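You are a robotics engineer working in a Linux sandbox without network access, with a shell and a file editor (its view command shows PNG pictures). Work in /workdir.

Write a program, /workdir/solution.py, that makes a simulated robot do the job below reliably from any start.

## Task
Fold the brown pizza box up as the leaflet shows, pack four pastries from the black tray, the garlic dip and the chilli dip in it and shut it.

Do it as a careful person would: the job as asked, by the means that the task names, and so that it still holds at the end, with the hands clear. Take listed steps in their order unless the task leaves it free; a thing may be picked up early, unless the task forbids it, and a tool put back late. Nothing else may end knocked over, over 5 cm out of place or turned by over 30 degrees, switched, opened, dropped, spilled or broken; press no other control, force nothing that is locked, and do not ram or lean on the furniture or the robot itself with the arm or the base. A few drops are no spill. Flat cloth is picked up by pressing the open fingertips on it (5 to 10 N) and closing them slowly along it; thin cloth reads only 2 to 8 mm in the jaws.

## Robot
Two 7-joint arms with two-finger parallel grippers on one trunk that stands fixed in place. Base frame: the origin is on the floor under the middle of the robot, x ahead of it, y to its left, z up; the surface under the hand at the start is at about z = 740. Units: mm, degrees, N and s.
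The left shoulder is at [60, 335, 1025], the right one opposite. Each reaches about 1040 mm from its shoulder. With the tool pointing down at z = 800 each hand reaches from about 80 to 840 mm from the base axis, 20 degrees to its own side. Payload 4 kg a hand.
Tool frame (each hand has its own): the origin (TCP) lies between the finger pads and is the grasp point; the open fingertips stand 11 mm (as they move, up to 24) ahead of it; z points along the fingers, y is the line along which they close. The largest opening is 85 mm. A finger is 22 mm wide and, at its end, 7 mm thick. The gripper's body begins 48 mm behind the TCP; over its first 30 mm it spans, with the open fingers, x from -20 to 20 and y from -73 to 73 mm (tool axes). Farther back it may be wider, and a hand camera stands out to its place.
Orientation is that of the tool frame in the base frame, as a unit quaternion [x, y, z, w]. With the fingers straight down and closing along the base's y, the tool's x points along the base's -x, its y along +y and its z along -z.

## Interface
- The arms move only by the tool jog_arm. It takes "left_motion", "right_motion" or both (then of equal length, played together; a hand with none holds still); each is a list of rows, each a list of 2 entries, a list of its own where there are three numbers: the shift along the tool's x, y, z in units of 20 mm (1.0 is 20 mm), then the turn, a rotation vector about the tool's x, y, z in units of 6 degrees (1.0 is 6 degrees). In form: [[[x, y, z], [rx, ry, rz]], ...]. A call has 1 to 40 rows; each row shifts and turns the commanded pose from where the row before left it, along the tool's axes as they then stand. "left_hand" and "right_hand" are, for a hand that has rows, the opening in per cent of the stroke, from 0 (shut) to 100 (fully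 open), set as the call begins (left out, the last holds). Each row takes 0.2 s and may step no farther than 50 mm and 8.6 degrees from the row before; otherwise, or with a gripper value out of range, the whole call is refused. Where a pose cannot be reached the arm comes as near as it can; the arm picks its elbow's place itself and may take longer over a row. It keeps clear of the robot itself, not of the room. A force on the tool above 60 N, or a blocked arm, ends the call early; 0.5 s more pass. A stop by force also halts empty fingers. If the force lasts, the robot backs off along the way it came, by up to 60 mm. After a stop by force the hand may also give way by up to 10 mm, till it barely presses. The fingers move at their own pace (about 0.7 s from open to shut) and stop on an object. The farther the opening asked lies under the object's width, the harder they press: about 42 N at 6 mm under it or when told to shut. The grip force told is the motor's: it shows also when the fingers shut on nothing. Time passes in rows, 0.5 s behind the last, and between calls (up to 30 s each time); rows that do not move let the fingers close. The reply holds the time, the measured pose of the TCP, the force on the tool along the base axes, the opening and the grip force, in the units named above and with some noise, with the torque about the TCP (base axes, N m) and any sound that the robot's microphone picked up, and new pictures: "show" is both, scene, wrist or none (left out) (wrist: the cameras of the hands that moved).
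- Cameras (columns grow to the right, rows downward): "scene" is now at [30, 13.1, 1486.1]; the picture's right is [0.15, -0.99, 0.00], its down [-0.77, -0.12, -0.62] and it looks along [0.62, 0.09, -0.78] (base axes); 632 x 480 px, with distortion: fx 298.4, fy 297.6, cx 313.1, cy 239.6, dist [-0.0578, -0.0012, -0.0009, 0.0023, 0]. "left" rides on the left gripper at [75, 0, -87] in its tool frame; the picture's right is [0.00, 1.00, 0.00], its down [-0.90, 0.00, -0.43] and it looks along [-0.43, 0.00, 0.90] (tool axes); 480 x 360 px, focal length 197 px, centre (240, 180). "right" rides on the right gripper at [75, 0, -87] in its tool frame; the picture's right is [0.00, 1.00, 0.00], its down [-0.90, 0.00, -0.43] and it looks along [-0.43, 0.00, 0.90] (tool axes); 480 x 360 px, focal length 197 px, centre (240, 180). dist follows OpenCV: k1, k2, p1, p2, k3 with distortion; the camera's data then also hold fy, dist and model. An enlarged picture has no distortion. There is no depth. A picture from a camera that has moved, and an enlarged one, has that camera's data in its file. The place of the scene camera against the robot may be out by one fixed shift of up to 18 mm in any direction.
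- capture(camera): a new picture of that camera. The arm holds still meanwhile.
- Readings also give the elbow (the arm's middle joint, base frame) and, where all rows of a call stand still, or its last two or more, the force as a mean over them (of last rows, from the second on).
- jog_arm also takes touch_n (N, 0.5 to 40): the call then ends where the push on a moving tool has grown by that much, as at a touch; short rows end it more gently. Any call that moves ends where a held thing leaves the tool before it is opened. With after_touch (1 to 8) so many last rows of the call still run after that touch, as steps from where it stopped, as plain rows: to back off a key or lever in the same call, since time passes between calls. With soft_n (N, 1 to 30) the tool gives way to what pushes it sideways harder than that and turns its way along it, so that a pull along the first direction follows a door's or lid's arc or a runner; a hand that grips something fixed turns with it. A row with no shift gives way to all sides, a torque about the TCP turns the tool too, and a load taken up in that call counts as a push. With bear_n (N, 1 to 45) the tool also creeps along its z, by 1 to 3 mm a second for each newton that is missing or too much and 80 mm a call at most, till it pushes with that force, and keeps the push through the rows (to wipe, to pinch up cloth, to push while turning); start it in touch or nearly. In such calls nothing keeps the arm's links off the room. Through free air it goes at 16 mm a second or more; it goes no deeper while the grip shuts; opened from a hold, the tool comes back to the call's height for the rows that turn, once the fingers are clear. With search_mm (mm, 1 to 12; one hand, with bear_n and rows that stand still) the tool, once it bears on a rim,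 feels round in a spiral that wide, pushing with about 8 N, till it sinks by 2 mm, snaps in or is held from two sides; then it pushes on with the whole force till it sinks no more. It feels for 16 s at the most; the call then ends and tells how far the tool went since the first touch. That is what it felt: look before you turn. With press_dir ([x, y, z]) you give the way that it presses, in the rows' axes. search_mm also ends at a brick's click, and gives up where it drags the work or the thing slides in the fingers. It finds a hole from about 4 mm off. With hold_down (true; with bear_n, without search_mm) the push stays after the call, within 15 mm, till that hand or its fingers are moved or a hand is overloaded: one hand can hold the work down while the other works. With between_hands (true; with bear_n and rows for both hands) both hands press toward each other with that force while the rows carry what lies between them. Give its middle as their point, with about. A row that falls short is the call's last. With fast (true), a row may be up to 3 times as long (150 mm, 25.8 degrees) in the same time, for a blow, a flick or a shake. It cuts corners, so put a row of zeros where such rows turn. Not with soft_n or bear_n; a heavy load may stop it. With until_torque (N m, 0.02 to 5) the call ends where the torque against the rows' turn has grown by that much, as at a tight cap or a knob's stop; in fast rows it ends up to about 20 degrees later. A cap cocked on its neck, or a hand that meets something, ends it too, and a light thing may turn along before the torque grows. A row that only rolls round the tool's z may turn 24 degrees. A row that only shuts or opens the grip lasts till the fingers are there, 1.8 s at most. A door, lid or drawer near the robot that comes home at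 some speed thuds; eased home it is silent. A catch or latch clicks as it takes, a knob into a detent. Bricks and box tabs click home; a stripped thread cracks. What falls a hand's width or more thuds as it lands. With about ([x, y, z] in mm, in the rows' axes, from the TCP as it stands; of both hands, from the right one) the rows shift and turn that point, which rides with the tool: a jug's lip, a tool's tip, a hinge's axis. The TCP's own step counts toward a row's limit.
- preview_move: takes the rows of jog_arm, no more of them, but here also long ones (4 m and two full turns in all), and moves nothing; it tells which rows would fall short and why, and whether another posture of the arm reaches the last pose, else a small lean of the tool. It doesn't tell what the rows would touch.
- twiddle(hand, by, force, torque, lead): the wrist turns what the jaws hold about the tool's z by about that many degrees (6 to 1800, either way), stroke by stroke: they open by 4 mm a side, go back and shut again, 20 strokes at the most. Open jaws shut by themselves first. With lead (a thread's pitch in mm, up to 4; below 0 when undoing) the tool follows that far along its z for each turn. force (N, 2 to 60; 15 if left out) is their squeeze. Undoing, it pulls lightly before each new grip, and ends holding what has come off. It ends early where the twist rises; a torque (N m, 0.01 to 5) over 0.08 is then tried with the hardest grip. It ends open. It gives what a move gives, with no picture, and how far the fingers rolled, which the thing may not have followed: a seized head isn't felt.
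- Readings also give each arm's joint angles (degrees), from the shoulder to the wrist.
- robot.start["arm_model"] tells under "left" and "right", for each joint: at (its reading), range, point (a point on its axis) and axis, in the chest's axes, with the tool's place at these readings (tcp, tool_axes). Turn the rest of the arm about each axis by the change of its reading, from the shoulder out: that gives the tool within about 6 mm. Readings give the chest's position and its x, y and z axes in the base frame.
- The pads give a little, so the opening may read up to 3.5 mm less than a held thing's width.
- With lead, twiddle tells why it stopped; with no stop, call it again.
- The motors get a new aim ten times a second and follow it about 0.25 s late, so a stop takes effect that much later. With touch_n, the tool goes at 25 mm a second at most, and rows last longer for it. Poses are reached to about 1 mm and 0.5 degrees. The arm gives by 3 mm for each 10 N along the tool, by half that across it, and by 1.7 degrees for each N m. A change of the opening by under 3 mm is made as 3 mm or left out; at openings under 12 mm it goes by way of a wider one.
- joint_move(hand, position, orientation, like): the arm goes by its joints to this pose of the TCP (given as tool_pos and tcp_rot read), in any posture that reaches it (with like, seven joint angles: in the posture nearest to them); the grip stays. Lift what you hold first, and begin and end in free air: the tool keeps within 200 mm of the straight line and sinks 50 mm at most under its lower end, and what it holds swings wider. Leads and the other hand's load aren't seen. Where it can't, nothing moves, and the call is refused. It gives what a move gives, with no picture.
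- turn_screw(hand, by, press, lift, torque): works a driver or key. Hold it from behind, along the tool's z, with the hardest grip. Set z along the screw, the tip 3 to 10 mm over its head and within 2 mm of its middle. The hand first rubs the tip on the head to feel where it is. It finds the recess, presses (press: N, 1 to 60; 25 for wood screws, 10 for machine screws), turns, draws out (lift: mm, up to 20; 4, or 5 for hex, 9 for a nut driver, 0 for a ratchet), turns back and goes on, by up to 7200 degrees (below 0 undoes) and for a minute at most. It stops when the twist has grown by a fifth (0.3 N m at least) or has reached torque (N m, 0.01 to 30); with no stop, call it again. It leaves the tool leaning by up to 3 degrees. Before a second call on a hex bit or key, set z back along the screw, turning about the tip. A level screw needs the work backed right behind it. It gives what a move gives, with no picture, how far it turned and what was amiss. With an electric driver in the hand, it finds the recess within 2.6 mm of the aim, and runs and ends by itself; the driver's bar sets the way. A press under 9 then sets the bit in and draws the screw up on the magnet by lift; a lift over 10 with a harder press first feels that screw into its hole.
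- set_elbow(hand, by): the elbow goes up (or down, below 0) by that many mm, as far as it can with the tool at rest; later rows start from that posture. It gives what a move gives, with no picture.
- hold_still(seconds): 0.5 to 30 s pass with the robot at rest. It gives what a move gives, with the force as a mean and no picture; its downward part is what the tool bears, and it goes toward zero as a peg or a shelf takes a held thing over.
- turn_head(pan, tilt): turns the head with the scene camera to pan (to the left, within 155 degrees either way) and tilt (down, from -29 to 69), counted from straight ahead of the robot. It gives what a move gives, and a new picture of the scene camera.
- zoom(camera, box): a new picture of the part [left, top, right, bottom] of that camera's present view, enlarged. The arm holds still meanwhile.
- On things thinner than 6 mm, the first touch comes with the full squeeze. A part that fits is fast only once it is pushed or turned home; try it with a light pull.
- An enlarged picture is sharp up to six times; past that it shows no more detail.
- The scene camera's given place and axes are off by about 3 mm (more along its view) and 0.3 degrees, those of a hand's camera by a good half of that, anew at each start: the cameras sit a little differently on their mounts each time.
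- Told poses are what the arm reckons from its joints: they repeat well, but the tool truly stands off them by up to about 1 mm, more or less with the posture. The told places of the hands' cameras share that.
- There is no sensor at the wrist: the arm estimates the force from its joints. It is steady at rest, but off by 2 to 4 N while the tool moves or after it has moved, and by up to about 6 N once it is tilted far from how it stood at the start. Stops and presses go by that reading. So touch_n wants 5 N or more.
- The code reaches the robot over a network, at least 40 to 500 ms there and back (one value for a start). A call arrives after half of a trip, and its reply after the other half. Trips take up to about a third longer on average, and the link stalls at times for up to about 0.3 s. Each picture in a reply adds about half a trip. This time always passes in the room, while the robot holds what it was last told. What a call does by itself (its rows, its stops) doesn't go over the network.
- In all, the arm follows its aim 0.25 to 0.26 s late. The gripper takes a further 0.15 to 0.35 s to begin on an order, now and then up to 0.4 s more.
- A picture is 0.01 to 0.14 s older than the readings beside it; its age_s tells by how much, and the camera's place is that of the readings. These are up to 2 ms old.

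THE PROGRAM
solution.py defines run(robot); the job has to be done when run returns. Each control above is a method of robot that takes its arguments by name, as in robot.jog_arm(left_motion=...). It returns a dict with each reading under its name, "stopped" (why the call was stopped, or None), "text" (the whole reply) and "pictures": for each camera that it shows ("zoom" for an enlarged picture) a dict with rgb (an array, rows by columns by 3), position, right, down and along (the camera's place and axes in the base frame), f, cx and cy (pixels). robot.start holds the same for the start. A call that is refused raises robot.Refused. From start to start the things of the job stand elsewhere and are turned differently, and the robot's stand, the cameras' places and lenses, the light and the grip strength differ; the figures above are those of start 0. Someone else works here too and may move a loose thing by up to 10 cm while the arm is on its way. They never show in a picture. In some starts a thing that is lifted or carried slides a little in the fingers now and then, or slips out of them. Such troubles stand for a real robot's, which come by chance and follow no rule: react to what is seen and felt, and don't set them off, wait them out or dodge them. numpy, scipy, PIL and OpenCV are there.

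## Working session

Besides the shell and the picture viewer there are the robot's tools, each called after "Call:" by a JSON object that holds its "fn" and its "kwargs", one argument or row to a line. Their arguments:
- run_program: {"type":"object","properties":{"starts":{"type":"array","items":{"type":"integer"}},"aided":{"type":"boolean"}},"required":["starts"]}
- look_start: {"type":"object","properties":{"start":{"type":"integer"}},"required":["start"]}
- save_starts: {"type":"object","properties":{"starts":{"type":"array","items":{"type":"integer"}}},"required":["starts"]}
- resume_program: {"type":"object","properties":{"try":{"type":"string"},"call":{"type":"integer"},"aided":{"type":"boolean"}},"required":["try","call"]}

Start 0 reads:
t: 0.0
left_tool_pos: [541.6, 522.1, 994.0]
left_tcp_rot: [0.001, 1.0, 0.0, 0.0]
left_force: [0.0, 0.0, 0.0]
left_wrist_torque: [0.0, 0.0, 0.0]
left_grip_width: 85.0
left_finger_force: 0.1
left_joint angles: [1.4, 34.3, 41.5, 75.6, -22.5, 78.3, -140.4]
left_elbow: [301.1, 331.0, 1369.8]
right_tool_pos: [376.3, -6.1, 1071.1]
right_tcp_rot: [0.0, 1.0, 0.0, 0.0]
right_force: [0.0, 0.0, 0.0]
right_wrist_torque: [0.0, 0.0, 0.0]
right_grip_width: 85.0
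right_finger_force: 0.0
right_joint angles: [45.0, 19.6, -0.8, 77.9, 0.2, 82.5, 134.2]
right_elbow: [163.2, -234.1, 1421.0]
chest position: [-0.0, 0.0, 1024.9]
chest axes: [[1.0, 0.0, 0.0], [0.0, 1.0, 0.0], [0.0, 0.0, 1.0]]
head pan, tilt: [8.7, 51.3]
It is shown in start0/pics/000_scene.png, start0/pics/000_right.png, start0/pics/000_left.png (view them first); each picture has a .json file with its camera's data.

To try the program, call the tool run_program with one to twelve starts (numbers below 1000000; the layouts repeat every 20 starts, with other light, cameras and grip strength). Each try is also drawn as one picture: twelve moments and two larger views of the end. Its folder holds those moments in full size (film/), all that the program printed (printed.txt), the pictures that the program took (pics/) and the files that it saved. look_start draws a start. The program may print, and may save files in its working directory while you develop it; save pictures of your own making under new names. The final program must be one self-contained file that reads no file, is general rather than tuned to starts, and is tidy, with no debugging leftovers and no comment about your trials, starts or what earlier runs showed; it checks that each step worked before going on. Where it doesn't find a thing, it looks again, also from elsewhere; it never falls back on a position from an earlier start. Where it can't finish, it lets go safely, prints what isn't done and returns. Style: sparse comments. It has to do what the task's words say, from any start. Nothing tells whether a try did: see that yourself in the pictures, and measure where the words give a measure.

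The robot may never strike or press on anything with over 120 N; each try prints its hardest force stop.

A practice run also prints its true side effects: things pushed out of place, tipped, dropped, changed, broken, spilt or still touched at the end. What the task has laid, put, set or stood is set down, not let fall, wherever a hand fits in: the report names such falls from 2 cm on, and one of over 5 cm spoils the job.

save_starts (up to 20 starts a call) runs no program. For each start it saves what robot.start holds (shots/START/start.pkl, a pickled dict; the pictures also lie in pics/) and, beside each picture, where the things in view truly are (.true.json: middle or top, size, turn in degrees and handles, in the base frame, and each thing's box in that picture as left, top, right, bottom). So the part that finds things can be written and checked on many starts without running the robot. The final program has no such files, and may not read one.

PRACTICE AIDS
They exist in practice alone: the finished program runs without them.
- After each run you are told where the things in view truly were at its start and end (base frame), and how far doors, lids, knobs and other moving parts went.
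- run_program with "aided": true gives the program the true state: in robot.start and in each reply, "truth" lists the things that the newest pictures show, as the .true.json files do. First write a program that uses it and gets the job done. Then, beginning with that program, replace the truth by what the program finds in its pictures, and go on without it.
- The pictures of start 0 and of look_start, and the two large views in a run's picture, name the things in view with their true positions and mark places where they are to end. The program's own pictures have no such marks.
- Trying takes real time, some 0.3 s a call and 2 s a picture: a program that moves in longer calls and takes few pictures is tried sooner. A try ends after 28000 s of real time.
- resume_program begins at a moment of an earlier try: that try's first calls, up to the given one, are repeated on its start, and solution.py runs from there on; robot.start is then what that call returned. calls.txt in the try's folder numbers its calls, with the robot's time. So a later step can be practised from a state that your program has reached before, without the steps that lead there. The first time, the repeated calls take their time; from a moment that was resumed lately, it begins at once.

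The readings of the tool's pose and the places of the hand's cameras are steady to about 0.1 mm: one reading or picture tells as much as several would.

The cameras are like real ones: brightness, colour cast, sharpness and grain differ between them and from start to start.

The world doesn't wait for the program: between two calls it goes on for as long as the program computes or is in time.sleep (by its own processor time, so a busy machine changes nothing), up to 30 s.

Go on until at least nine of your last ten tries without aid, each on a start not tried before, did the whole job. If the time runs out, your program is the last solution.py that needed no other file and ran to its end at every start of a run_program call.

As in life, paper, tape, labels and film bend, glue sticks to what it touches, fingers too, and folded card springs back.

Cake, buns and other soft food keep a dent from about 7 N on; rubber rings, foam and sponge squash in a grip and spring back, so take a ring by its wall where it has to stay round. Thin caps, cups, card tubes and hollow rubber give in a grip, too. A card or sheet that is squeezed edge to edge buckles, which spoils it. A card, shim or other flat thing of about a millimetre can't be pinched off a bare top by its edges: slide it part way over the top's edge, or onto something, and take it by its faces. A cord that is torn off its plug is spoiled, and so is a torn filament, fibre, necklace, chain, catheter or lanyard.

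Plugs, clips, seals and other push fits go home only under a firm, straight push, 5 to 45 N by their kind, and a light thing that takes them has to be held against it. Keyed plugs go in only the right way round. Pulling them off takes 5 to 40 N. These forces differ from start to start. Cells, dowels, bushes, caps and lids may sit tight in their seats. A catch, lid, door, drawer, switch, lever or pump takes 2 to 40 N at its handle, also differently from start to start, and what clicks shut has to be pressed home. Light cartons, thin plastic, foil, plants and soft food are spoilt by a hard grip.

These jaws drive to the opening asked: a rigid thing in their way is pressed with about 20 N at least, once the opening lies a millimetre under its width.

```bash
cd /workdir; ls -laR . | head -50; cat start0/pics/*.json; nproc; free -g; python3 -V
```

```text
.:
total 16
drwxr-xr-x  4 agent agent 4096 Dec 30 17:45 .
drwxr-xr-x 22 root  root  4096 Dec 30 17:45 ..
drwxr-xr-x  2 agent agent 4096 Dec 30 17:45 pics
drwxr-xr-x  3 agent agent 4096 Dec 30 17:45 start0

./pics:
total 8
drwxr-xr-x 2 agent agent 4096 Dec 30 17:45 .
drwxr-xr-x 4 agent agent 4096 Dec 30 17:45 ..

./start0:
total 12
drwxr-xr-x 3 agent agent 4096 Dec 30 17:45 .
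drwxr-xr-x 4 agent agent 4096 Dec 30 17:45 ..
drwxr-xr-x 2 agent agent 4096 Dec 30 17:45 pics

./start0/pics:
total 912
drwxr-xr-x 2 agent agent   4096 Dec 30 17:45 .
drwxr-xr-x 3 agent agent   4096 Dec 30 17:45 ..
-rw-r--r-- 1 agent agent    194 Jan  1  1970 000_left.json
-rw-r--r-- 1 agent agent 216439 Jan  1  1970 000_left.png
-rw-r--r-- 1 agent agent    193 Jan  1  1970 000_right.json
-rw-r--r-- 1 agent agent 246461 Jan  1  1970 000_right.png
-rw-r--r-- 1 agent agent    274 Jan  1  1970 000_scene.json
-rw-r--r-- 1 agent agent 444558 Jan  1  1970 000_scene.png
{"position": [466.8, 522.3, 1081.2], "right": [0.002, 1.0, -0.0009], "down": [0.9028, -0.0015, 0.4301], "along": [0.4301, -0.0017, -0.9028], "f": 197.0, "cx": 240.0, "cy": 180.0, "age_s": 0.023}{"position": [300.7, -5.9, 1157.7], "right": [0.0015, 1.0, 0.0004], "down": [0.9025, -0.0015, 0.4306], "along": [0.4306, -0.0003, -0.9025], "f": 197.0, "cx": 240.0, "cy": 180.0, "age_s": 0.036}{"position": [30.0, 13.1, 1486.1], "right": [0.1508, -0.9886, 0.0], "down": [-0.7719, -0.1178, -0.6248], "along": [0.6176, 0.0942, -0.7808], "f": 298.4, "cx": 313.1, "cy": 239.6, "fy": 297.6, "dist": [-0.0578, -0.0012, -0.0009, 0.0023, 0], "model": "radial", "age_s": 0.026}2
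               total        used        free      shared  buff/cache   available
Mem:               3           0           3           0           0           3
Swap:              0           0           0
Python 3.13.15
```

View /workdir/start0/pics/000_scene.png

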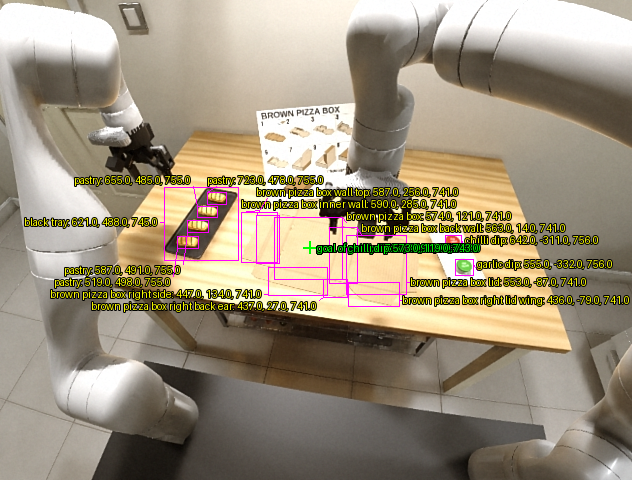

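View /workdir/start0/pics/000_right.png

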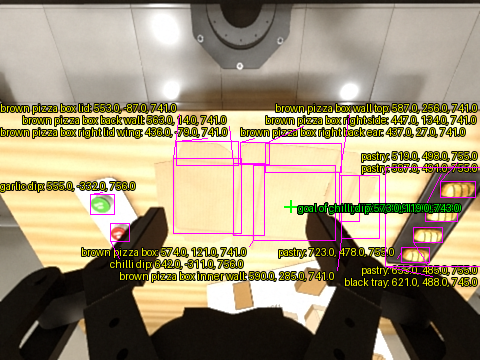

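View /workdir/start0/pics/000_left.png

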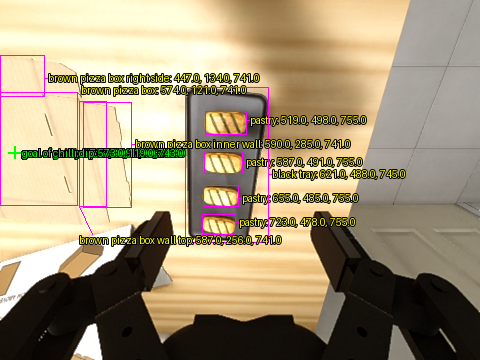

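Call:
{"fn": "save_starts", "kwargs": {
  "starts": [0,1,2,3,4,5,6,7,8,9,10,11,12,13,14,15,16,17,18,19]
}}

```text
shots/0: start.pkl, pics/000_scene.true.json, pics/000_right.true.json, pics/000_left.true.json
shots/1: start.pkl, pics/000_scene.true.json, pics/000_right.true.json, pics/000_left.true.json
shots/2: start.pkl, pics/000_scene.true.json, pics/000_right.true.json, pics/000_left.true.json
shots/3: start.pkl, pics/000_scene.true.json, pics/000_right.true.json, pics/000_left.true.json
shots/4: start.pkl, pics/000_scene.true.json, pics/000_right.true.json, pics/000_left.true.json
shots/5: start.pkl, pics/000_scene.true.json, pics/000_right.true.json, pics/000_left.true.json
shots/6: start.pkl, pics/000_scene.true.json, pics/000_right.true.json, pics/000_left.true.json
shots/7: start.pkl, pics/000_scene.true.json, pics/000_right.true.json, pics/000_left.true.json
shots/8: start.pkl, pics/000_scene.true.json, pics/000_right.true.json, pics/000_left.true.json
shots/9: start.pkl, pics/000_scene.true.json, pics/000_right.true.json, pics/000_left.true.json
shots/10: start.pkl, pics/000_scene.true.json, pics/000_right.true.json, pics/000_left.true.json
shots/11: start.pkl, pics/000_scene.true.json, pics/000_right.true.json, pics/000_left.true.json
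shots/12: start.pkl, pics/000_scene.true.json, pics/000_right.true.json, pics/000_left.true.json
shots/13: start.pkl, pics/000_scene.true.json, pics/000_right.true.json, pics/000_left.true.json
shots/14: start.pkl, pics/000_scene.true.json, pics/000_right.true.json, pics/000_left.true.json
shots/15: start.pkl, pics/000_scene.true.json, pics/000_right.true.json, pics/000_left.true.json
shots/16: start.pkl, pics/000_scene.true.json, pics/000_right.true.json, pics/000_left.true.json
shots/17: start.pkl, pics/000_scene.true.json, pics/000_right.true.json, pics/000_left.true.json
shots/18: start.pkl, pics/000_scene.true.json, pics/000_right.true.json, pics/000_left.true.json
shots/19: start.pkl, pics/000_scene.true.json, pics/000_right.true.json, pics/000_left.true.json
```

```bash
cd /workdir; ls -R shots | head -30; cat shots/0/pics/*scene*.true.json
```

```text
shots:
0
1
10
11
12
13
14
15
16
17
18
19
2
3
4
5
6
7
8
9

shots/0:
pics
start.pkl

shots/0/pics:
000_left.json
000_left.png
000_left.true.json
{"time_s": 0.0, "things": [{"name": "brown pizza box", "centre": [574.0, 121.0, 741.0], "size": [203.0, 163.0, 3.0], "yaw": 174.0, "tilt": 0, "foot_top_z": [740.0, 743.0], "box": [274, 217, 342, 279]}, {"name": "pastry", "centre": [723.0, 478.0, 755.0], "size": [66.0, 36.0, 23.0], "yaw": 80.0, "tilt": 0, "foot_top_z": [744.0, 767.0], "box": [207, 192, 226, 204]}, {"name": "brown pizza box inside", "top": [573.0, 119.0, 743.0], "size": [176.0, 126.0], "yaw": 174.0}, {"name": "pastry", "centre": [587.0, 491.0, 755.0], "size": [66.0, 36.0, 23.0], "yaw": 86.0, "tilt": 0, "foot_top_z": [744.0, 767.0], "box": [187, 220, 208, 232]}, {"name": "pastry", "centre": [655.0, 485.0, 755.0], "size": [66.0, 36.0, 23.0], "yaw": 83.0, "tilt": 0, "foot_top_z": [744.0, 767.0], "box": [197, 206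, 217, 217]}, {"name": "pastry", "centre": [519.0, 498.0, 755.0], "size": [66.0, 36.0, 23.0], "yaw": 89.0, "tilt": 0, "foot_top_z": [744.0, 767.0], "box": [177, 236, 198, 248]}, {"name": "garlic dip", "centre": [555.0, -332.0, 756.0], "size": [44.0, 44.0, 25.0], "yaw": 104.0, "tilt": 0, "foot_top_z": [744.0, 769.0], "box": [455, 259, 473, 275]}, {"name": "chilli dip", "centre": [642.0, -311.0, 756.0], "size": [44.0, 44.0, 25.0], "yaw": 104.0, "tilt": 0, "foot_top_z": [744.0, 769.0], "box": [445, 235, 461, 250]}, {"name": "black tray", "centre": [621.0, 488.0, 745.0], "size": [130.0, 300.0, 11.0], "yaw": 85.0, "tilt": 0, "foot_top_z": [740.0, 751.0], "box": [164, 187, 238, 260]}, {"name": "brown pizza box right back ear", "centre": [437.0, 27.0, 741.0], "handles": [[439.0, 5.0, 741.0]], "moves": "turns", "axis": [-1.0, 0.1, 0.0], "pivot": [439.0, 56.0, 741.0], "now": 0.0, "shut_open": [90.0, 0.0], "box": [323, 279, 347, 297]}, {"name": "brown pizza box right lid wing", "centre": [436.0, -79.0, 741.0], "handles": [[420.0, -89.0, 741.0]], "moves": "turns", "axis": [0.1, 1.0, 0.0], "pivot": [456.0, -78.0, 741.0], "now": 0.0, "shut_open": [90.0, 0.0], "box": [348, 282, 399, 306]}, {"name": "brown pizza box inner wall", "centre": [590.0, 285.0, 741.0], "handles": [[592.0, 302.0, 741.0]], "moves": "turns", "axis": [1.0, -0.1, 0.0], "pivot": [588.0, 260.0, 741.0], "now": -0.0, "shut_open": [90.0, 0.0], "box": [241, 212, 277, 262]}, {"name": "brown pizza box right side", "centre": [447.0, 134.0, 741.0], "moves": "turns", "axis": [0.1, 1.0, 0.0], "pivot": [473.0, 131.0, 741.0], "now": 0.0, "shut_open": [90.0, 0.0], "box": [268, 267, 327, 295]}, {"name": "brown pizza box wall top", "centre": [587.0, 256.0, 741.0], "moves": "turns", "axis": [1.0, -0.1, 0.0], "pivot": [587.0, 253.0,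 741.0], "now": -0.0, "shut_open": [90.0, 0.0], "box": [256, 215, 279, 263]}, {"name": "brown pizza box back wall", "centre": [563.0, 14.0, 741.0], "moves": "turns", "axis": [-1.0, 0.1, 0.0], "pivot": [566.0, 40.0, 741.0], "now": -0.0, "shut_open": [90.0, 0.0], "box": [329, 227, 357, 283]}, {"name": "brown pizza box lid", "centre": [553.0, -87.0, 741.0], "moves": "turns", "axis": [-1.0, 0.1, 0.0], "pivot": [560.0, -11.0, 741.0], "now": 0.0, "shut_open": [90.0, 0.0], "box": [346, 235, 406, 294]}]}
```

```bash
cd /workdir; cat > show_true.py <<'E'
import json,sys,glob
s=sys.argv[1]
seen={}
for f in sorted(glob.glob(f'shots/{s}/pics/*.true.json')):
    for t in json.load(open(f))['things']:
        t.pop('box',None)
        seen[json.dumps(t)]=1
for k in sorted(seen): print(k)
E
python3 show_true.py 0; python3 show_true.py 1; python3 - <<'E'
import pickle
d=pickle.load(open('/workdir/shots/0/start.pkl','rb'))
for k,v in d.items():
    if k=='pictures':
        for c,p in v.items(): print(c,{a:(b if a!='rgb' else b.shape) for a,b in p.items()})
    else: print(k,repr(v))
E
```

```text
{"name": "black tray", "centre": [621.0, 488.0, 745.0], "size": [130.0, 300.0, 11.0], "yaw": 85.0, "tilt": 0, "foot_top_z": [740.0, 751.0]}
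{"name": "brown pizza box back wall", "centre": [563.0, 14.0, 741.0], "moves": "turns", "axis": [-1.0, 0.1, 0.0], "pivot": [566.0, 40.0, 741.0], "now": -0.0, "shut_open": [90.0, 0.0]}
{"name": "brown pizza box inner wall", "centre": [590.0, 285.0, 741.0], "handles": [[592.0, 302.0, 741.0]], "moves": "turns", "axis": [1.0, -0.1, 0.0], "pivot": [588.0, 260.0, 741.0], "now": -0.0, "shut_open": [90.0, 0.0]}
{"name": "brown pizza box inside", "top": [573.0, 119.0, 743.0], "size": [176.0, 126.0], "yaw": 174.0}
{"name": "brown pizza box lid", "centre": [553.0, -87.0, 741.0], "moves": "turns", "axis": [-1.0, 0.1, 0.0], "pivot": [560.0, -11.0, 741.0], "now": 0.0, "shut_open": [90.0, 0.0]}
{"name": "brown pizza box right back ear", "centre": [437.0, 27.0, 741.0], "handles": [[439.0, 5.0, 741.0]], "moves": "turns", "axis": [-1.0, 0.1, 0.0], "pivot": [439.0, 56.0, 741.0], "now": 0.0, "shut_open": [90.0, 0.0]}
{"name": "brown pizza box right lid wing", "centre": [436.0, -79.0, 741.0], "handles": [[420.0, -89.0, 741.0]], "moves": "turns", "axis": [0.1, 1.0, 0.0], "pivot": [456.0, -78.0, 741.0], "now": 0.0, "shut_open": [90.0, 0.0]}
{"name": "brown pizza box right side", "centre": [447.0, 134.0, 741.0], "moves": "turns", "axis": [0.1, 1.0, 0.0], "pivot": [473.0, 131.0, 741.0], "now": 0.0, "shut_open": [90.0, 0.0]}
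{"name": "brown pizza box wall top", "centre": [587.0, 256.0, 741.0], "moves": "turns", "axis": [1.0, -0.1, 0.0], "pivot": [587.0, 253.0, 741.0], "now": -0.0, "shut_open": [90.0, 0.0]}
{"name": "brown pizza box", "centre": [574.0, 121.0, 741.0], "size": [203.0, 163.0, 3.0], "yaw": 174.0, "tilt": 0, "foot_top_z": [740.0, 743.0]}
{"name": "chilli dip", "centre": [642.0, -311.0, 756.0], "size": [44.0, 44.0, 25.0], "yaw": 104.0, "tilt": 0, "foot_top_z": [744.0, 769.0]}
{"name": "garlic dip", "centre": [555.0, -332.0, 756.0], "size": [44.0, 44.0, 25.0], "yaw": 104.0, "tilt": 0, "foot_top_z": [744.0, 769.0]}
{"name": "pastry", "centre": [519.0, 498.0, 755.0], "size": [66.0, 36.0, 23.0], "yaw": 89.0, "tilt": 0, "foot_top_z": [744.0, 767.0]}
{"name": "pastry", "centre": [587.0, 491.0, 755.0], "size": [66.0, 36.0, 23.0], "yaw": 86.0, "tilt": 0, "foot_top_z": [744.0, 767.0]}
{"name": "pastry", "centre": [655.0, 485.0, 755.0], "size": [66.0, 36.0, 23.0], "yaw": 83.0, "tilt": 0, "foot_top_z": [744.0, 767.0]}
{"name": "pastry", "centre": [723.0, 478.0, 755.0], "size": [66.0, 36.0, 23.0], "yaw": 80.0, "tilt": 0, "foot_top_z": [744.0, 767.0]}
{"name": "black tray", "centre": [533.0, 321.0, 745.0], "size": [130.0, 300.0, 11.0], "yaw": -106.0, "tilt": 0, "foot_top_z": [740.0, 751.0]}
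{"name": "brown pizza box back wall", "centre": [457.0, -151.0, 741.0], "moves": "turns", "axis": [-1.0, -0.01, 0.0], "pivot": [456.0, -125.0, 741.0], "now": -0.0, "shut_open": [90.0, 0.0]}
{"name": "brown pizza box front wall", "centre": [454.0, 64.0, 741.0], "moves": "turns", "axis": [1.0, 0.01, 0.0], "pivot": [454.0, 38.0, 741.0], "now": -0.0, "shut_open": [90.0, 0.0]}
{"name": "brown pizza box inner wall", "centre": [454.0, 121.0, 741.0], "handles": [[453.0, 138.0, 741.0]], "moves": "turns", "axis": [1.0, 0.01, 0.0], "pivot": [454.0, 96.0, 741.0], "now": -0.0, "shut_open": [90.0, 0.0]}
{"name": "brown pizza box inside", "top": [455.0, -45.0, 743.0], "size": [176.0, 126.0], "yaw": -179.0}
{"name": "brown pizza box left front ear", "centre": [581.0, 65.0, 741.0], "handles": [[571.0, 88.0, 741.0]], "moves": "turns", "axis": [1.0, 0.01, 0.0], "pivot": [582.0, 36.0, 741.0], "now": -0.0, "shut_open": [90.0, 0.0]}
{"name": "brown pizza box lid", "centre": [458.0, -253.0, 741.0], "moves": "turns", "axis": [-1.0, -0.01, 0.0], "pivot": [457.0, -176.0, 741.0], "now": 0.0, "shut_open": [90.0, 0.0]}
{"name": "brown pizza box right back ear", "centre": [330.0, -152.0, 741.0], "handles": [[334.0, -173.0, 741.0]], "moves": "turns", "axis": [-1.0, -0.01, 0.0], "pivot": [328.0, -123.0, 741.0], "now": 0.0, "shut_open": [90.0, 0.0]}
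{"name": "brown pizza box wall top", "centre": [454.0, 93.0, 741.0], "moves": "turns", "axis": [1.0, 0.01, 0.0], "pivot": [454.0, 89.0, 741.0], "now": -0.0, "shut_open": [90.0, 0.0]}
{"name": "brown pizza box", "centre": [455.0, -43.0, 741.0], "size": [203.0, 163.0, 3.0], "yaw": -179.0, "tilt": 0, "foot_top_z": [740.0, 743.0]}
{"name": "chilli dip", "centre": [566.0, -419.0, 756.0], "size": [44.0, 44.0, 25.0], "yaw": 131.0, "tilt": 0, "foot_top_z": [744.0, 769.0]}
{"name": "garlic dip", "centre": [498.0, -479.0, 756.0], "size": [44.0, 44.0, 25.0], "yaw": 131.0, "tilt": 0, "foot_top_z": [744.0, 769.0]}
{"name": "pastry", "centre": [435.0, 349.0, 755.0], "size": [66.0, 36.0, 23.0], "yaw": -111.0, "tilt": 0, "foot_top_z": [744.0, 767.0]}
{"name": "pastry", "centre": [500.0, 330.0, 755.0], "size": [66.0, 36.0, 23.0], "yaw": -108.0, "tilt": 0, "foot_top_z": [744.0, 767.0]}
{"name": "pastry", "centre": [566.0, 312.0, 755.0], "size": [66.0, 36.0, 23.0], "yaw": -105.0, "tilt": 0, "foot_top_z": [744.0, 767.0]}
{"name": "pastry", "centre": [631.0, 293.0, 755.0], "size": [66.0, 36.0, 23.0], "yaw": -102.0, "tilt": 0, "foot_top_z": [744.0, 767.0]}
stopped None
text 't: 0.0\nleft_tool_pos: [541.6, 522.1, 994.0]\nleft_tcp_rot: [0.001, 1.0, 0.0, 0.0]\nleft_force: [0.0, 0.0, 0.0]\nleft_wrist_torque: [0.0, 0.0, 0.0]\nleft_grip_width: 85.0\nleft_finger_force: 0.1\nleft_joint angles: [1.4, 34.3, 41.5, 75.6, -22.5, 78.3, -140.4]\nleft_elbow: [301.1, 331.0, 1369.8]\nright_tool_pos: [376.3, -6.1, 1071.1]\nright_tcp_rot: [0.0, 1.0, 0.0, 0.0]\nright_force: [0.0, 0.0, 0.0]\nright_wrist_torque: [0.0, 0.0, 0.0]\nright_grip_width: 85.0\nright_finger_force: 0.0\nright_joint angles: [45.0, 19.6, -0.8, 77.9, 0.2, 82.5, 134.2]\nright_elbow: [163.2, -234.1, 1421.0]\nchest position: [-0.0, 0.0, 1024.9]\nchest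 axes: [[1.0, 0.0, 0.0], [0.0, 1.0, 0.0], [0.0, 0.0, 1.0]]\nhead pan, tilt: [8.7, 51.3]'
t 0.0
left_tool_pos [541.6, 522.1, 994.0]
left_tcp_rot [0.001, 1.0, 0.0, 0.0]
left_force [0.0, 0.0, 0.0]
left_wrist_torque [0.0, 0.0, 0.0]
left_grip_width 85.0
left_finger_force 0.1
left_joint angles [1.4, 34.3, 41.5, 75.6, -22.5, 78.3, -140.4]
left_elbow [301.1, 331.0, 1369.8]
right_tool_pos [376.3, -6.1, 1071.1]
right_tcp_rot [0.0, 1.0, 0.0, 0.0]
right_force [0.0, 0.0, 0.0]
right_wrist_torque [0.0, 0.0, 0.0]
right_grip_width 85.0
right_finger_force 0.0
right_joint angles [45.0, 19.6, -0.8, 77.9, 0.2, 82.5, 134.2]
right_elbow [163.2, -234.1, 1421.0]
chest position [-0.0, 0.0, 1024.9]
chest axes [[1.0, 0.0, 0.0], [0.0, 1.0, 0.0], [0.0, 0.0, 1.0]]
head pan, tilt [8.7, 51.3]
scene {'position': array([  30. ,   13.1, 1486.1]), 'right': array([ 0.1508, -0.9886,  0.    ]), 'down': array([-0.7719, -0.1178, -0.6248]), 'along': array([ 0.6176,  0.0942, -0.7808]), 'f': 298.4, 'cx': 313.1, 'cy': 239.6, 'fy': 297.6, 'dist': array([-0.0578, -0.0012, -0.0009,  0.0023,  0.    ]), 'model': 'radial', 'age_s': 0.026, 'rgb': (480, 632, 3)}
right {'position': array([ 300.7,   -5.9, 1157.7]), 'right': array([1.5e-03, 1.0e+00, 4.0e-04]), 'down': array([ 0.9025, -0.0015,  0.4306]), 'along': array([ 4.306e-01, -3.000e-04, -9.025e-01]), 'f': 197.0, 'cx': 240.0, 'cy': 180.0, 'age_s': 0.036, 'rgb': (360, 480, 3)}
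left {'position': array([ 466.8,  522.3, 1081.2]), 'right': array([ 2.e-03,  1.e+00, -9.e-04]), 'down': array([ 0.9028, -0.0015,  0.4301]), 'along': array([ 0.4301, -0.0017, -0.9028]), 'f': 197.0, 'cx': 240.0, 'cy': 180.0, 'age_s': 0.023, 'rgb': (360, 480, 3)}
arm_model {'left': {'at': [1.37, 34.34, 41.51, 75.56, -22.45, 78.32, -140.36], 'range': [[-175.0, 175.0], [-126.0, 126.0], [-175.0, 175.0], [2.0, 145.0], [-175.0, 175.0], [-117.0, 117.0], [-175.0, 175.0]], 'point': [[60.0, 330.0, -128.4], [60.1, 335.4, 0.0], [178.9, 338.9, 173.7], [300.9, 331.2, 345.1], [461.6, 456.4, 300.3], [541.6, 522.4, 278.8], [541.6, 522.2, 111.4]], 'axis': [[0.0, 0.0, -1.0], [0.0238, 0.9997, 0.0], [0.5639, -0.0135, 0.8258], [-0.5293, 0.7617, 0.3738], [0.7546, 0.624, -0.2031], [-0.6373, 0.7706, -0.0001], [-0.0005, -0.0006, -1.0]], 'slides': [False, False, False, False, False, False, False], 'tcp': [541.6, 522.1, -30.7], 'tool_axes': [[-1.0, 0.0009, 0.0005], [0.0009, 1.0, -0.0006], [-0.0005, -0.0006, -1.0]]}, 'right': {'at': [44.99, 19.57, -0.76, 77.87, 0.23, 82.55, 134.23], 'range': [[-175.0, 175.0], [-126.0, 126.0], [-175.0, 175.0], [2.0, 145.0], [-175.0, 175.0], [-117.0, 117.0], [-175.0, 175.0]], 'point': [[60.0, -330.0, -128.4], [63.8, -333.8, 0.0], [118.1, -288.5, 198.2], [163.4, -234.2, 396.5], [303.1, -81.8, 369.6], [376.3, -6.4, 355.8], [376.2, -6.2, 188.4]], 'axis': [[0.0, 0.0, 1.0], [-0.707, 0.7073, 0.0], [-0.2369, -0.2368, -0.9422], [-0.7157, 0.6984, 0.0044], [-0.6921, -0.7101, 0.1294], [-0.7161, 0.698, 0.0005], [0.0001, -0.0006, 1.0]], 'slides': [False, False, False, False, False, False, False], 'tcp': [376.1, -6.1, 46.3], 'tool_axes': [[-1.0, 0.0006, 0.0001], [0.0006, 1.0, 0.0006], [-0.0001, 0.0006, -1.0]]}}
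```

```bash
cd /workdir; python3 - <<'E'
from PIL import Image
ims=[Image.open(f'shots/{i}/pics/000_scene.png') for i in range(20)]
print([i.size for i in ims])
for k in range(2):
    W=Image.new('RGB',(632*3,480*3))
    for j,im in enumerate(ims[k*9:k*9+9]):
        W.paste(im,(632*(j%3),480*(j//3)))
    W.save(f'/tmp/m{k}.png')
E
```

```text
[(632, 480), (632, 480), (632, 480), (632, 480), (632, 480), (632, 480), (632, 480), (632, 480), (632, 480), (632, 480), (632, 480), (632, 480), (632, 480), (632, 480), (632, 480), (632, 480), (632, 480), (632, 480), (632, 480), (632, 480)]
```

View /tmp/m0.png

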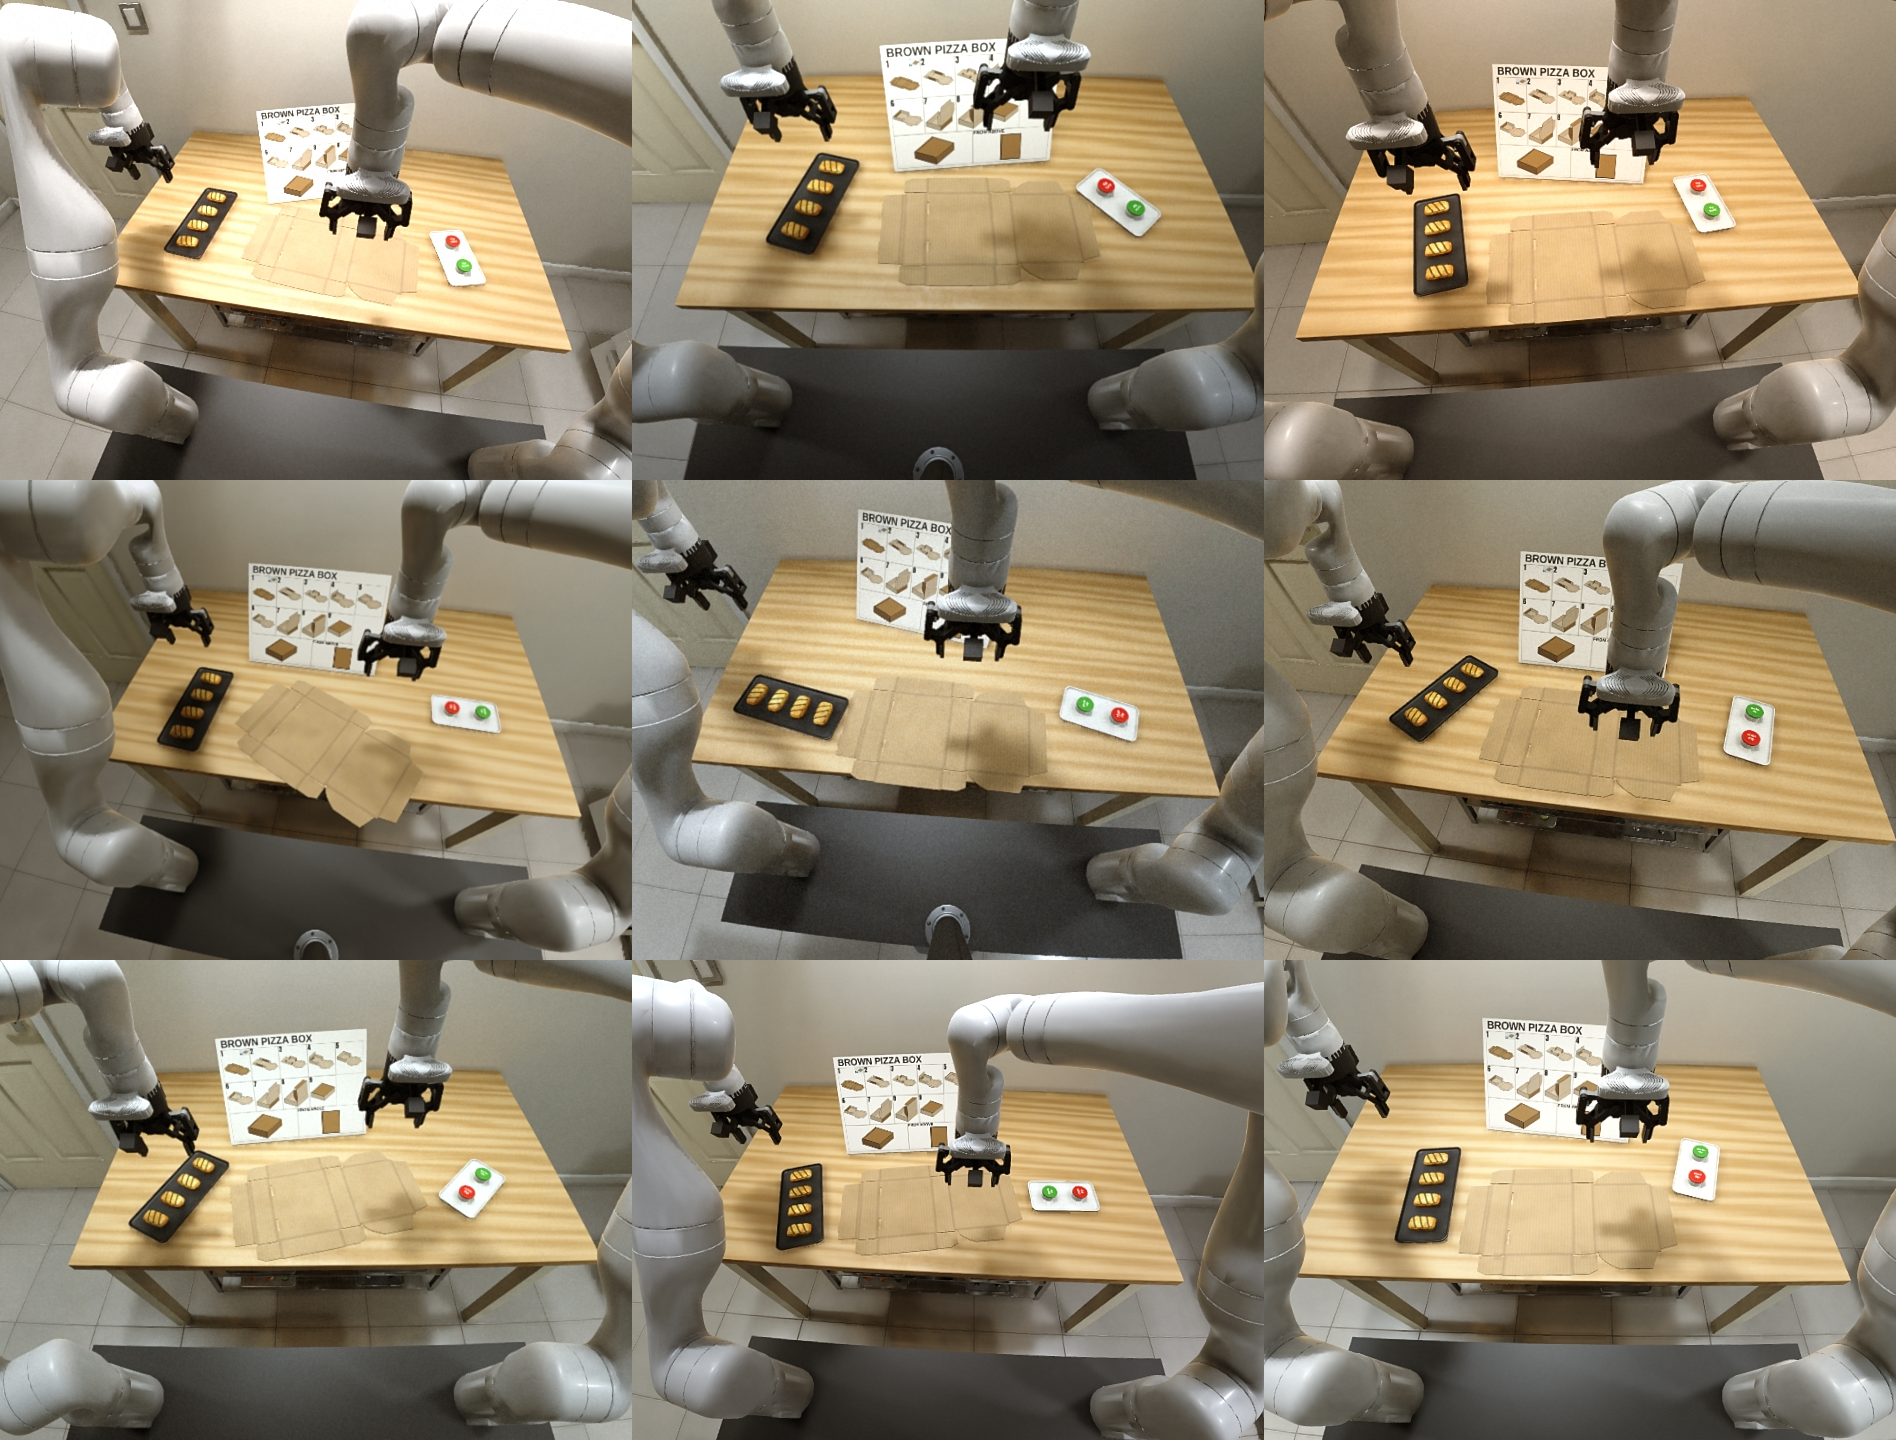

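```bash
cd /workdir; python3 - <<'E'
import json,glob,pickle
for s in range(20):
    T={}
    P=set()
    for f in sorted(glob.glob(f'shots/{s}/pics/*.true.json')):
        for t in json.load(open(f))['things']:
            T[t['name']]=t
            if t['name']=='pastry': P.add((tuple(t['centre'][:2]),t['yaw'],tuple(t['size'])))
    d=pickle.load(open(f'shots/{s}/start.pkl','rb'))
    g=lambda n:(T[n]['centre'],T[n]['yaw'],T[n]['size']) if n in T else None
    print(s,g('brown pizza box'),'tray',g('black tray'),'g',g('garlic dip'),'c',g('chilli dip'),len(P),set(p[2] for p in P))
    print('    ',d['left_tool_pos'],d['right_tool_pos'],d['head pan, tilt'],d['chest position'],d['pictures']['scene']['position'],d['pictures']['scene']['f'], [n for n in T if 'pizza' not in n])
E
cat > solution.py <<'E'
import numpy as np, json
from PIL import Image
def run(robot):
    r=robot.joint_move(hand='right',position=[350,-520,1050],orientation=[0,1,0,0])
    print(r['text'])
    r=robot.capture(camera='scene')
    print(r.keys())
    print(json.dumps(r.get('truth')))
    robot.zoom(camera='scene',box=[240,25,430,180])
    robot.zoom(camera='scene',box=[245,50,345,125])
    robot.zoom(camera='scene',box=[325,50,425,125])
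    robot.zoom(camera='scene',box=[245,90,345,165])
    robot.zoom(camera='scene',box=[325,90,425,165])
    robot.zoom(camera='scene',box=[235,150,485,310])
    robot.zoom(camera='scene',box=[235,165,375,295])
    robot.zoom(camera='scene',box=[345,165,485,295])
E
```

```text
0 ([574.0, 121.0, 741.0], 174.0, [203.0, 163.0, 3.0]) tray ([621.0, 488.0, 745.0], 85.0, [130.0, 300.0, 11.0]) g ([555.0, -332.0, 756.0], 104.0, [44.0, 44.0, 25.0]) c ([642.0, -311.0, 756.0], 104.0, [44.0, 44.0, 25.0]) 4 {(66.0, 36.0, 23.0)}
     [541.6, 522.1, 994.0] [376.3, -6.1, 1071.1] [8.7, 51.3] [-0.0, 0.0, 1024.9] [  30.    13.1 1486.1] 298.4 ['pastry', 'garlic dip', 'chilli dip', 'black tray']
1 ([455.0, -43.0, 741.0], -179.0, [203.0, 163.0, 3.0]) tray ([533.0, 321.0, 745.0], -106.0, [130.0, 300.0, 11.0]) g ([498.0, -479.0, 756.0], 131.0, [44.0, 44.0, 25.0]) c ([566.0, -419.0, 756.0], 131.0, [44.0, 44.0, 25.0]) 4 {(66.0, 36.0, 23.0)}
     [482.7, 249.3, 1017.2] [442.5, -125.3, 1079.9] [0.3, 61.0] [0.0, 0.0, 1024.9] [1.8200e+01 4.0000e-01 1.4724e+03] 347.0 ['pastry', 'garlic dip', 'chilli dip', 'black tray']
2 ([448.0, -27.0, 741.0], -180.0, [203.0, 163.0, 3.0]) tray ([535.0, 294.0, 745.0], -80.0, [130.0, 300.0, 11.0]) g ([561.0, -423.0, 756.0], 97.0, [44.0, 44.0, 25.0]) c ([650.0, -412.0, 756.0], 97.0, [44.0, 44.0, 25.0]) 4 {(66.0, 36.0, 23.0)}
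     [423.3, 178.0, 1063.1] [440.8, -132.4, 1078.7] [-4.7, 56.2] [-0.1, -0.0, 1024.7] [  24.6   -6.6 1479. ] 342.5 ['pastry', 'garlic dip', 'chilli dip', 'black tray']
3 ([456.0, 93.0, 741.0], 152.0, [203.0, 163.0, 3.0]) tray ([503.0, 433.0, 745.0], 85.0, [130.0, 300.0, 11.0]) g ([578.0, -416.0, 756.0], 177.0, [44.0, 44.0, 25.0]) c ([582.0, -326.0, 756.0], 177.0, [44.0, 44.0, 25.0]) 4 {(66.0, 36.0, 23.0)}
     [543.8, 395.8, 974.0] [451.0, -88.1, 1027.3] [7.7, 56.8] [-0.0, -0.1, 1024.6] [  23.4   10.8 1478.2] 296.8 ['pastry', 'garlic dip', 'chilli dip', 'black tray']
4 ([380.0, 108.0, 741.0], 177.0, [203.0, 163.0, 3.0]) tray ([421.0, 454.0, 745.0], 167.0, [130.0, 300.0, 11.0]) g ([468.0, -324.0, 756.0], -17.0, [44.0, 44.0, 25.0]) c ([442.0, -410.0, 756.0], -17.0, [44.0, 44.0, 25.0]) 4 {(66.0, 36.0, 23.0)}
     [527.3, 536.8, 996.3] [376.1, -6.0, 1054.2] [4.0, 62.3] [-0.1, 0.0, 1024.6] [  16.2    5.  1470.8] 316.0 ['pastry', 'garlic dip', 'chilli dip', 'black tray']
5 ([531.0, 106.0, 741.0], 179.0, [203.0, 163.0, 3.0]) tray ([620.0, 442.0, 745.0], -118.0, [130.0, 300.0, 11.0]) g ([652.0, -370.0, 756.0], -105.0, [44.0, 44.0, 25.0]) c ([565.0, -347.0, 756.0], -105.0, [44.0, 44.0, 25.0]) 4 {(66.0, 36.0, 23.0)}
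     [509.6, 460.9, 980.9] [375.6, -25.1, 1014.4] [7.2, 52.2] [-0.2, 0.1, 1024.8] [  29.2   10.8 1484.8] 362.3 ['pastry', 'garlic dip', 'chilli dip', 'black tray']
6 ([531.0, 15.0, 741.0], -168.0, [203.0, 163.0, 3.0]) tray ([564.0, 350.0, 745.0], 63.0, [130.0, 300.0, 11.0]) g ([607.0, -493.0, 756.0], -136.0, [44.0, 44.0, 25.0]) c ([544.0, -428.0, 756.0], -136.0, [44.0, 44.0, 25.0]) 4 {(66.0, 36.0, 23.0)}
     [470.5, 271.9, 1015.1] [516.3, -171.2, 1040.5] [-0.7, 55.2] [0.0, -0.0, 1024.7] [ 2.6200e+01 -1.1000e+00  1.4805e+03] 329.7 ['pastry', 'garlic dip', 'chilli dip', 'black tray']
7 ([550.0, 150.0, 741.0], -171.0, [203.0, 163.0, 3.0]) tray ([540.0, 463.0, 745.0], -72.0, [130.0, 300.0, 11.0]) g ([603.0, -270.0, 756.0], 2.0, [44.0, 44.0, 25.0]) c ([607.0, -360.0, 756.0], 2.0, [44.0, 44.0, 25.0]) 4 {(66.0, 36.0, 23.0)}
     [567.8, 493.6, 974.3] [458.9, -27.4, 976.4] [3.2, 53.8] [0.1, 0.0, 1024.9] [  27.9    4.7 1482.5] 306.7 ['pastry', 'garlic dip', 'chilli dip', 'black tray']
8 ([461.0, 86.0, 741.0], -178.0, [203.0, 163.0, 3.0]) tray ([533.0, 380.0, 745.0], -86.0, [130.0, 300.0, 11.0]) g ([662.0, -344.0, 756.0], -107.0, [44.0, 44.0, 25.0]) c ([576.0, -318.0, 756.0], -107.0, [44.0, 44.0, 25.0]) 4 {(66.0, 36.0, 23.0)}
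     [555.1, 440.1, 1003.2] [453.2, -77.5, 1040.7] [0.7, 56.3] [-0.2, 0.1, 1024.8] [2.4700e+01 1.0000e+00 1.4788e+03] 341.6 ['pastry', 'garlic dip', 'chilli dip', 'black tray']
9 ([380.0, 114.0, 741.0], -178.0, [203.0, 163.0, 3.0]) tray ([401.0, 430.0, 745.0], -92.0, [130.0, 300.0, 11.0]) g ([491.0, -279.0, 756.0], -47.0, [44.0, 44.0, 25.0]) c ([426.0, -341.0, 756.0], -47.0, [44.0, 44.0, 25.0]) 4 {(66.0, 36.0, 23.0)}
     [507.3, 570.8, 1036.9] [375.3, -24.9, 1037.2] [2.6, 66.1] [-0.1, -0.1, 1024.7] [  10.6    3.  1466.2] 314.1 ['pastry', 'garlic dip', 'chilli dip', 'black tray']
10 ([476.0, 63.0, 741.0], -176.0, [203.0, 163.0, 3.0]) tray ([497.0, 386.0, 745.0], -59.0, [130.0, 300.0, 11.0]) g ([479.0, -394.0, 756.0], 71.0, [44.0, 44.0, 25.0]) c ([564.0, -424.0, 756.0], 71.0, [44.0, 44.0, 25.0]) 4 {(66.0, 36.0, 23.0)}
     [509.5, 284.3, 981.6] [453.5, -74.6, 1044.8] [2.1, 56.8] [-0.1, -0.2, 1024.8] [  24.     2.9 1478.2] 305.4 ['pastry', 'garlic dip', 'chilli dip', 'black tray']
11 ([572.0, -33.0, 741.0], -180.0, [203.0, 163.0, 3.0]) tray ([629.0, 288.0, 745.0], -78.0, [130.0, 300.0, 11.0]) g ([500.0, -458.0, 756.0], 68.0, [44.0, 44.0, 25.0]) c ([584.0, -491.0, 756.0], 68.0, [44.0, 44.0, 25.0]) 4 {(66.0, 36.0, 23.0)}
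     [497.1, 220.1, 994.4] [419.0, -189.5, 1068.5] [-5.0, 50.0] [-0.0, -0.2, 1024.8] [  32.2   -7.7 1488.1] 358.1 ['pastry', 'garlic dip', 'chilli dip', 'black tray']
12 ([496.0, 86.0, 741.0], 179.0, [203.0, 163.0, 3.0]) tray ([516.0, 450.0, 745.0], 42.0, [130.0, 300.0, 11.0]) g ([502.0, -336.0, 756.0], 24.0, [44.0, 44.0, 25.0]) c ([539.0, -418.0, 756.0], 24.0, [44.0, 44.0, 25.0]) 4 {(66.0, 36.0, 23.0)}
     [505.8, 399.0, 986.6] [532.0, -112.7, 986.4] [7.9, 55.8] [-0.1, -0.0, 1024.8] [  24.5   11.2 1479.5] 343.2 ['pastry', 'garlic dip', 'chilli dip', 'black tray']
13 ([447.0, -62.0, 741.0], 163.0, [203.0, 163.0, 3.0]) tray ([563.0, 272.0, 745.0], 95.0, [130.0, 300.0, 11.0]) g ([526.0, -519.0, 756.0], -115.0, [44.0, 44.0, 25.0]) c ([444.0, -482.0, 756.0], -115.0, [44.0, 44.0, 25.0]) 4 {(66.0, 36.0, 23.0)}
     [502.8, 205.7, 1041.8] [498.5, -216.5, 1060.9] [-8.5, 55.9] [-0.0, -0.2, 1024.8] [  24.4  -12.  1479.4] 367.1 ['pastry', 'garlic dip', 'chilli dip', 'black tray']
14 ([533.0, -49.0, 741.0], 174.0, [203.0, 163.0, 3.0]) tray None g ([495.0, -495.0, 756.0], -39.0, [44.0, 44.0, 25.0]) c ([438.0, -565.0, 756.0], -39.0, [44.0, 44.0, 25.0]) 4 {(66.0, 36.0, 23.0)}
     [443.6, 122.3, 1071.0] [492.9, -228.5, 1015.2] [-10.9, 56.8] [-0.0, 0.1, 1024.9] [  22.7  -15.1 1478.1] 320.3 ['pastry', 'garlic dip', 'chilli dip']
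15 ([512.0, -27.0, 741.0], 177.0, [203.0, 163.0, 3.0]) tray ([560.0, 351.0, 745.0], 58.0, [130.0, 300.0, 11.0]) g ([611.0, -423.0, 756.0], 48.0, [44.0, 44.0, 25.0]) c ([678.0, -483.0, 756.0], 48.0, [44.0, 44.0, 25.0]) 4 {(66.0, 36.0, 23.0)}
     [474.4, 266.1, 1080.8] [443.8, -119.9, 1039.7] [2.2, 55.1] [0.0, 0.0, 1024.7] [  26.3    3.3 1480.6] 301.7 ['pastry', 'garlic dip', 'chilli dip', 'black tray']
16 ([566.0, 49.0, 741.0], 146.0, [203.0, 163.0, 3.0]) tray ([565.0, 343.0, 745.0], -104.0, [130.0, 300.0, 11.0]) g ([638.0, -383.0, 756.0], 58.0, [44.0, 44.0, 25.0]) c ([714.0, -431.0, 756.0], 58.0, [44.0, 44.0, 25.0]) 4 {(66.0, 36.0, 23.0)}
     [478.7, 256.8, 1051.0] [529.9, -122.1, 1027.8] [-1.1, 53.8] [-0.0, 0.1, 1024.9] [  28.    -1.6 1482.4] 298.3 ['pastry', 'garlic dip', 'chilli dip', 'black tray']
17 ([500.0, -62.0, 741.0], 155.0, [203.0, 163.0, 3.0]) tray ([639.0, 290.0, 745.0], -76.0, [130.0, 300.0, 11.0]) g ([602.0, -491.0, 756.0], 109.0, [44.0, 44.0, 25.0]) c ([687.0, -462.0, 756.0], 109.0, [44.0, 44.0, 25.0]) 4 {(66.0, 36.0, 23.0)}
     [489.8, 235.4, 1022.9] [487.4, -240.7, 1062.7] [-8.7, 53.8] [-0.0, 0.0, 1024.8] [  27.   -12.8 1482.4] 351.8 ['pastry', 'garlic dip', 'chilli dip', 'black tray']
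18 ([454.0, -78.0, 741.0], -5.0, [203.0, 163.0, 3.0]) tray None g ([447.0, -390.0, 756.0], 115.0, [44.0, 44.0, 25.0]) c ([529.0, -352.0, 756.0], 115.0, [44.0, 44.0, 25.0]) 4 {(66.0, 36.0, 23.0)}
     [459.7, 289.3, 1071.9] [449.3, -96.2, 1042.8] [-2.5, 49.4] [-0.1, 0.0, 1024.9] [  33.2   -3.8 1489. ] 366.9 ['pastry', 'garlic dip', 'chilli dip']
19 ([547.0, 7.0, 741.0], 164.0, [203.0, 163.0, 3.0]) tray None g ([486.0, -518.0, 756.0], -164.0, [44.0, 44.0, 25.0]) c ([461.0, -432.0, 756.0], -164.0, [44.0, 44.0, 25.0]) 4 {(66.0, 36.0, 23.0)}
     [507.9, 191.6, 1001.2] [517.8, -164.9, 982.8] [-7.1, 47.8] [-0.2, 0.0, 1024.8] [  34.4  -11.3 1491.7] 357.0 ['pastry', 'garlic dip', 'chilli dip']
```

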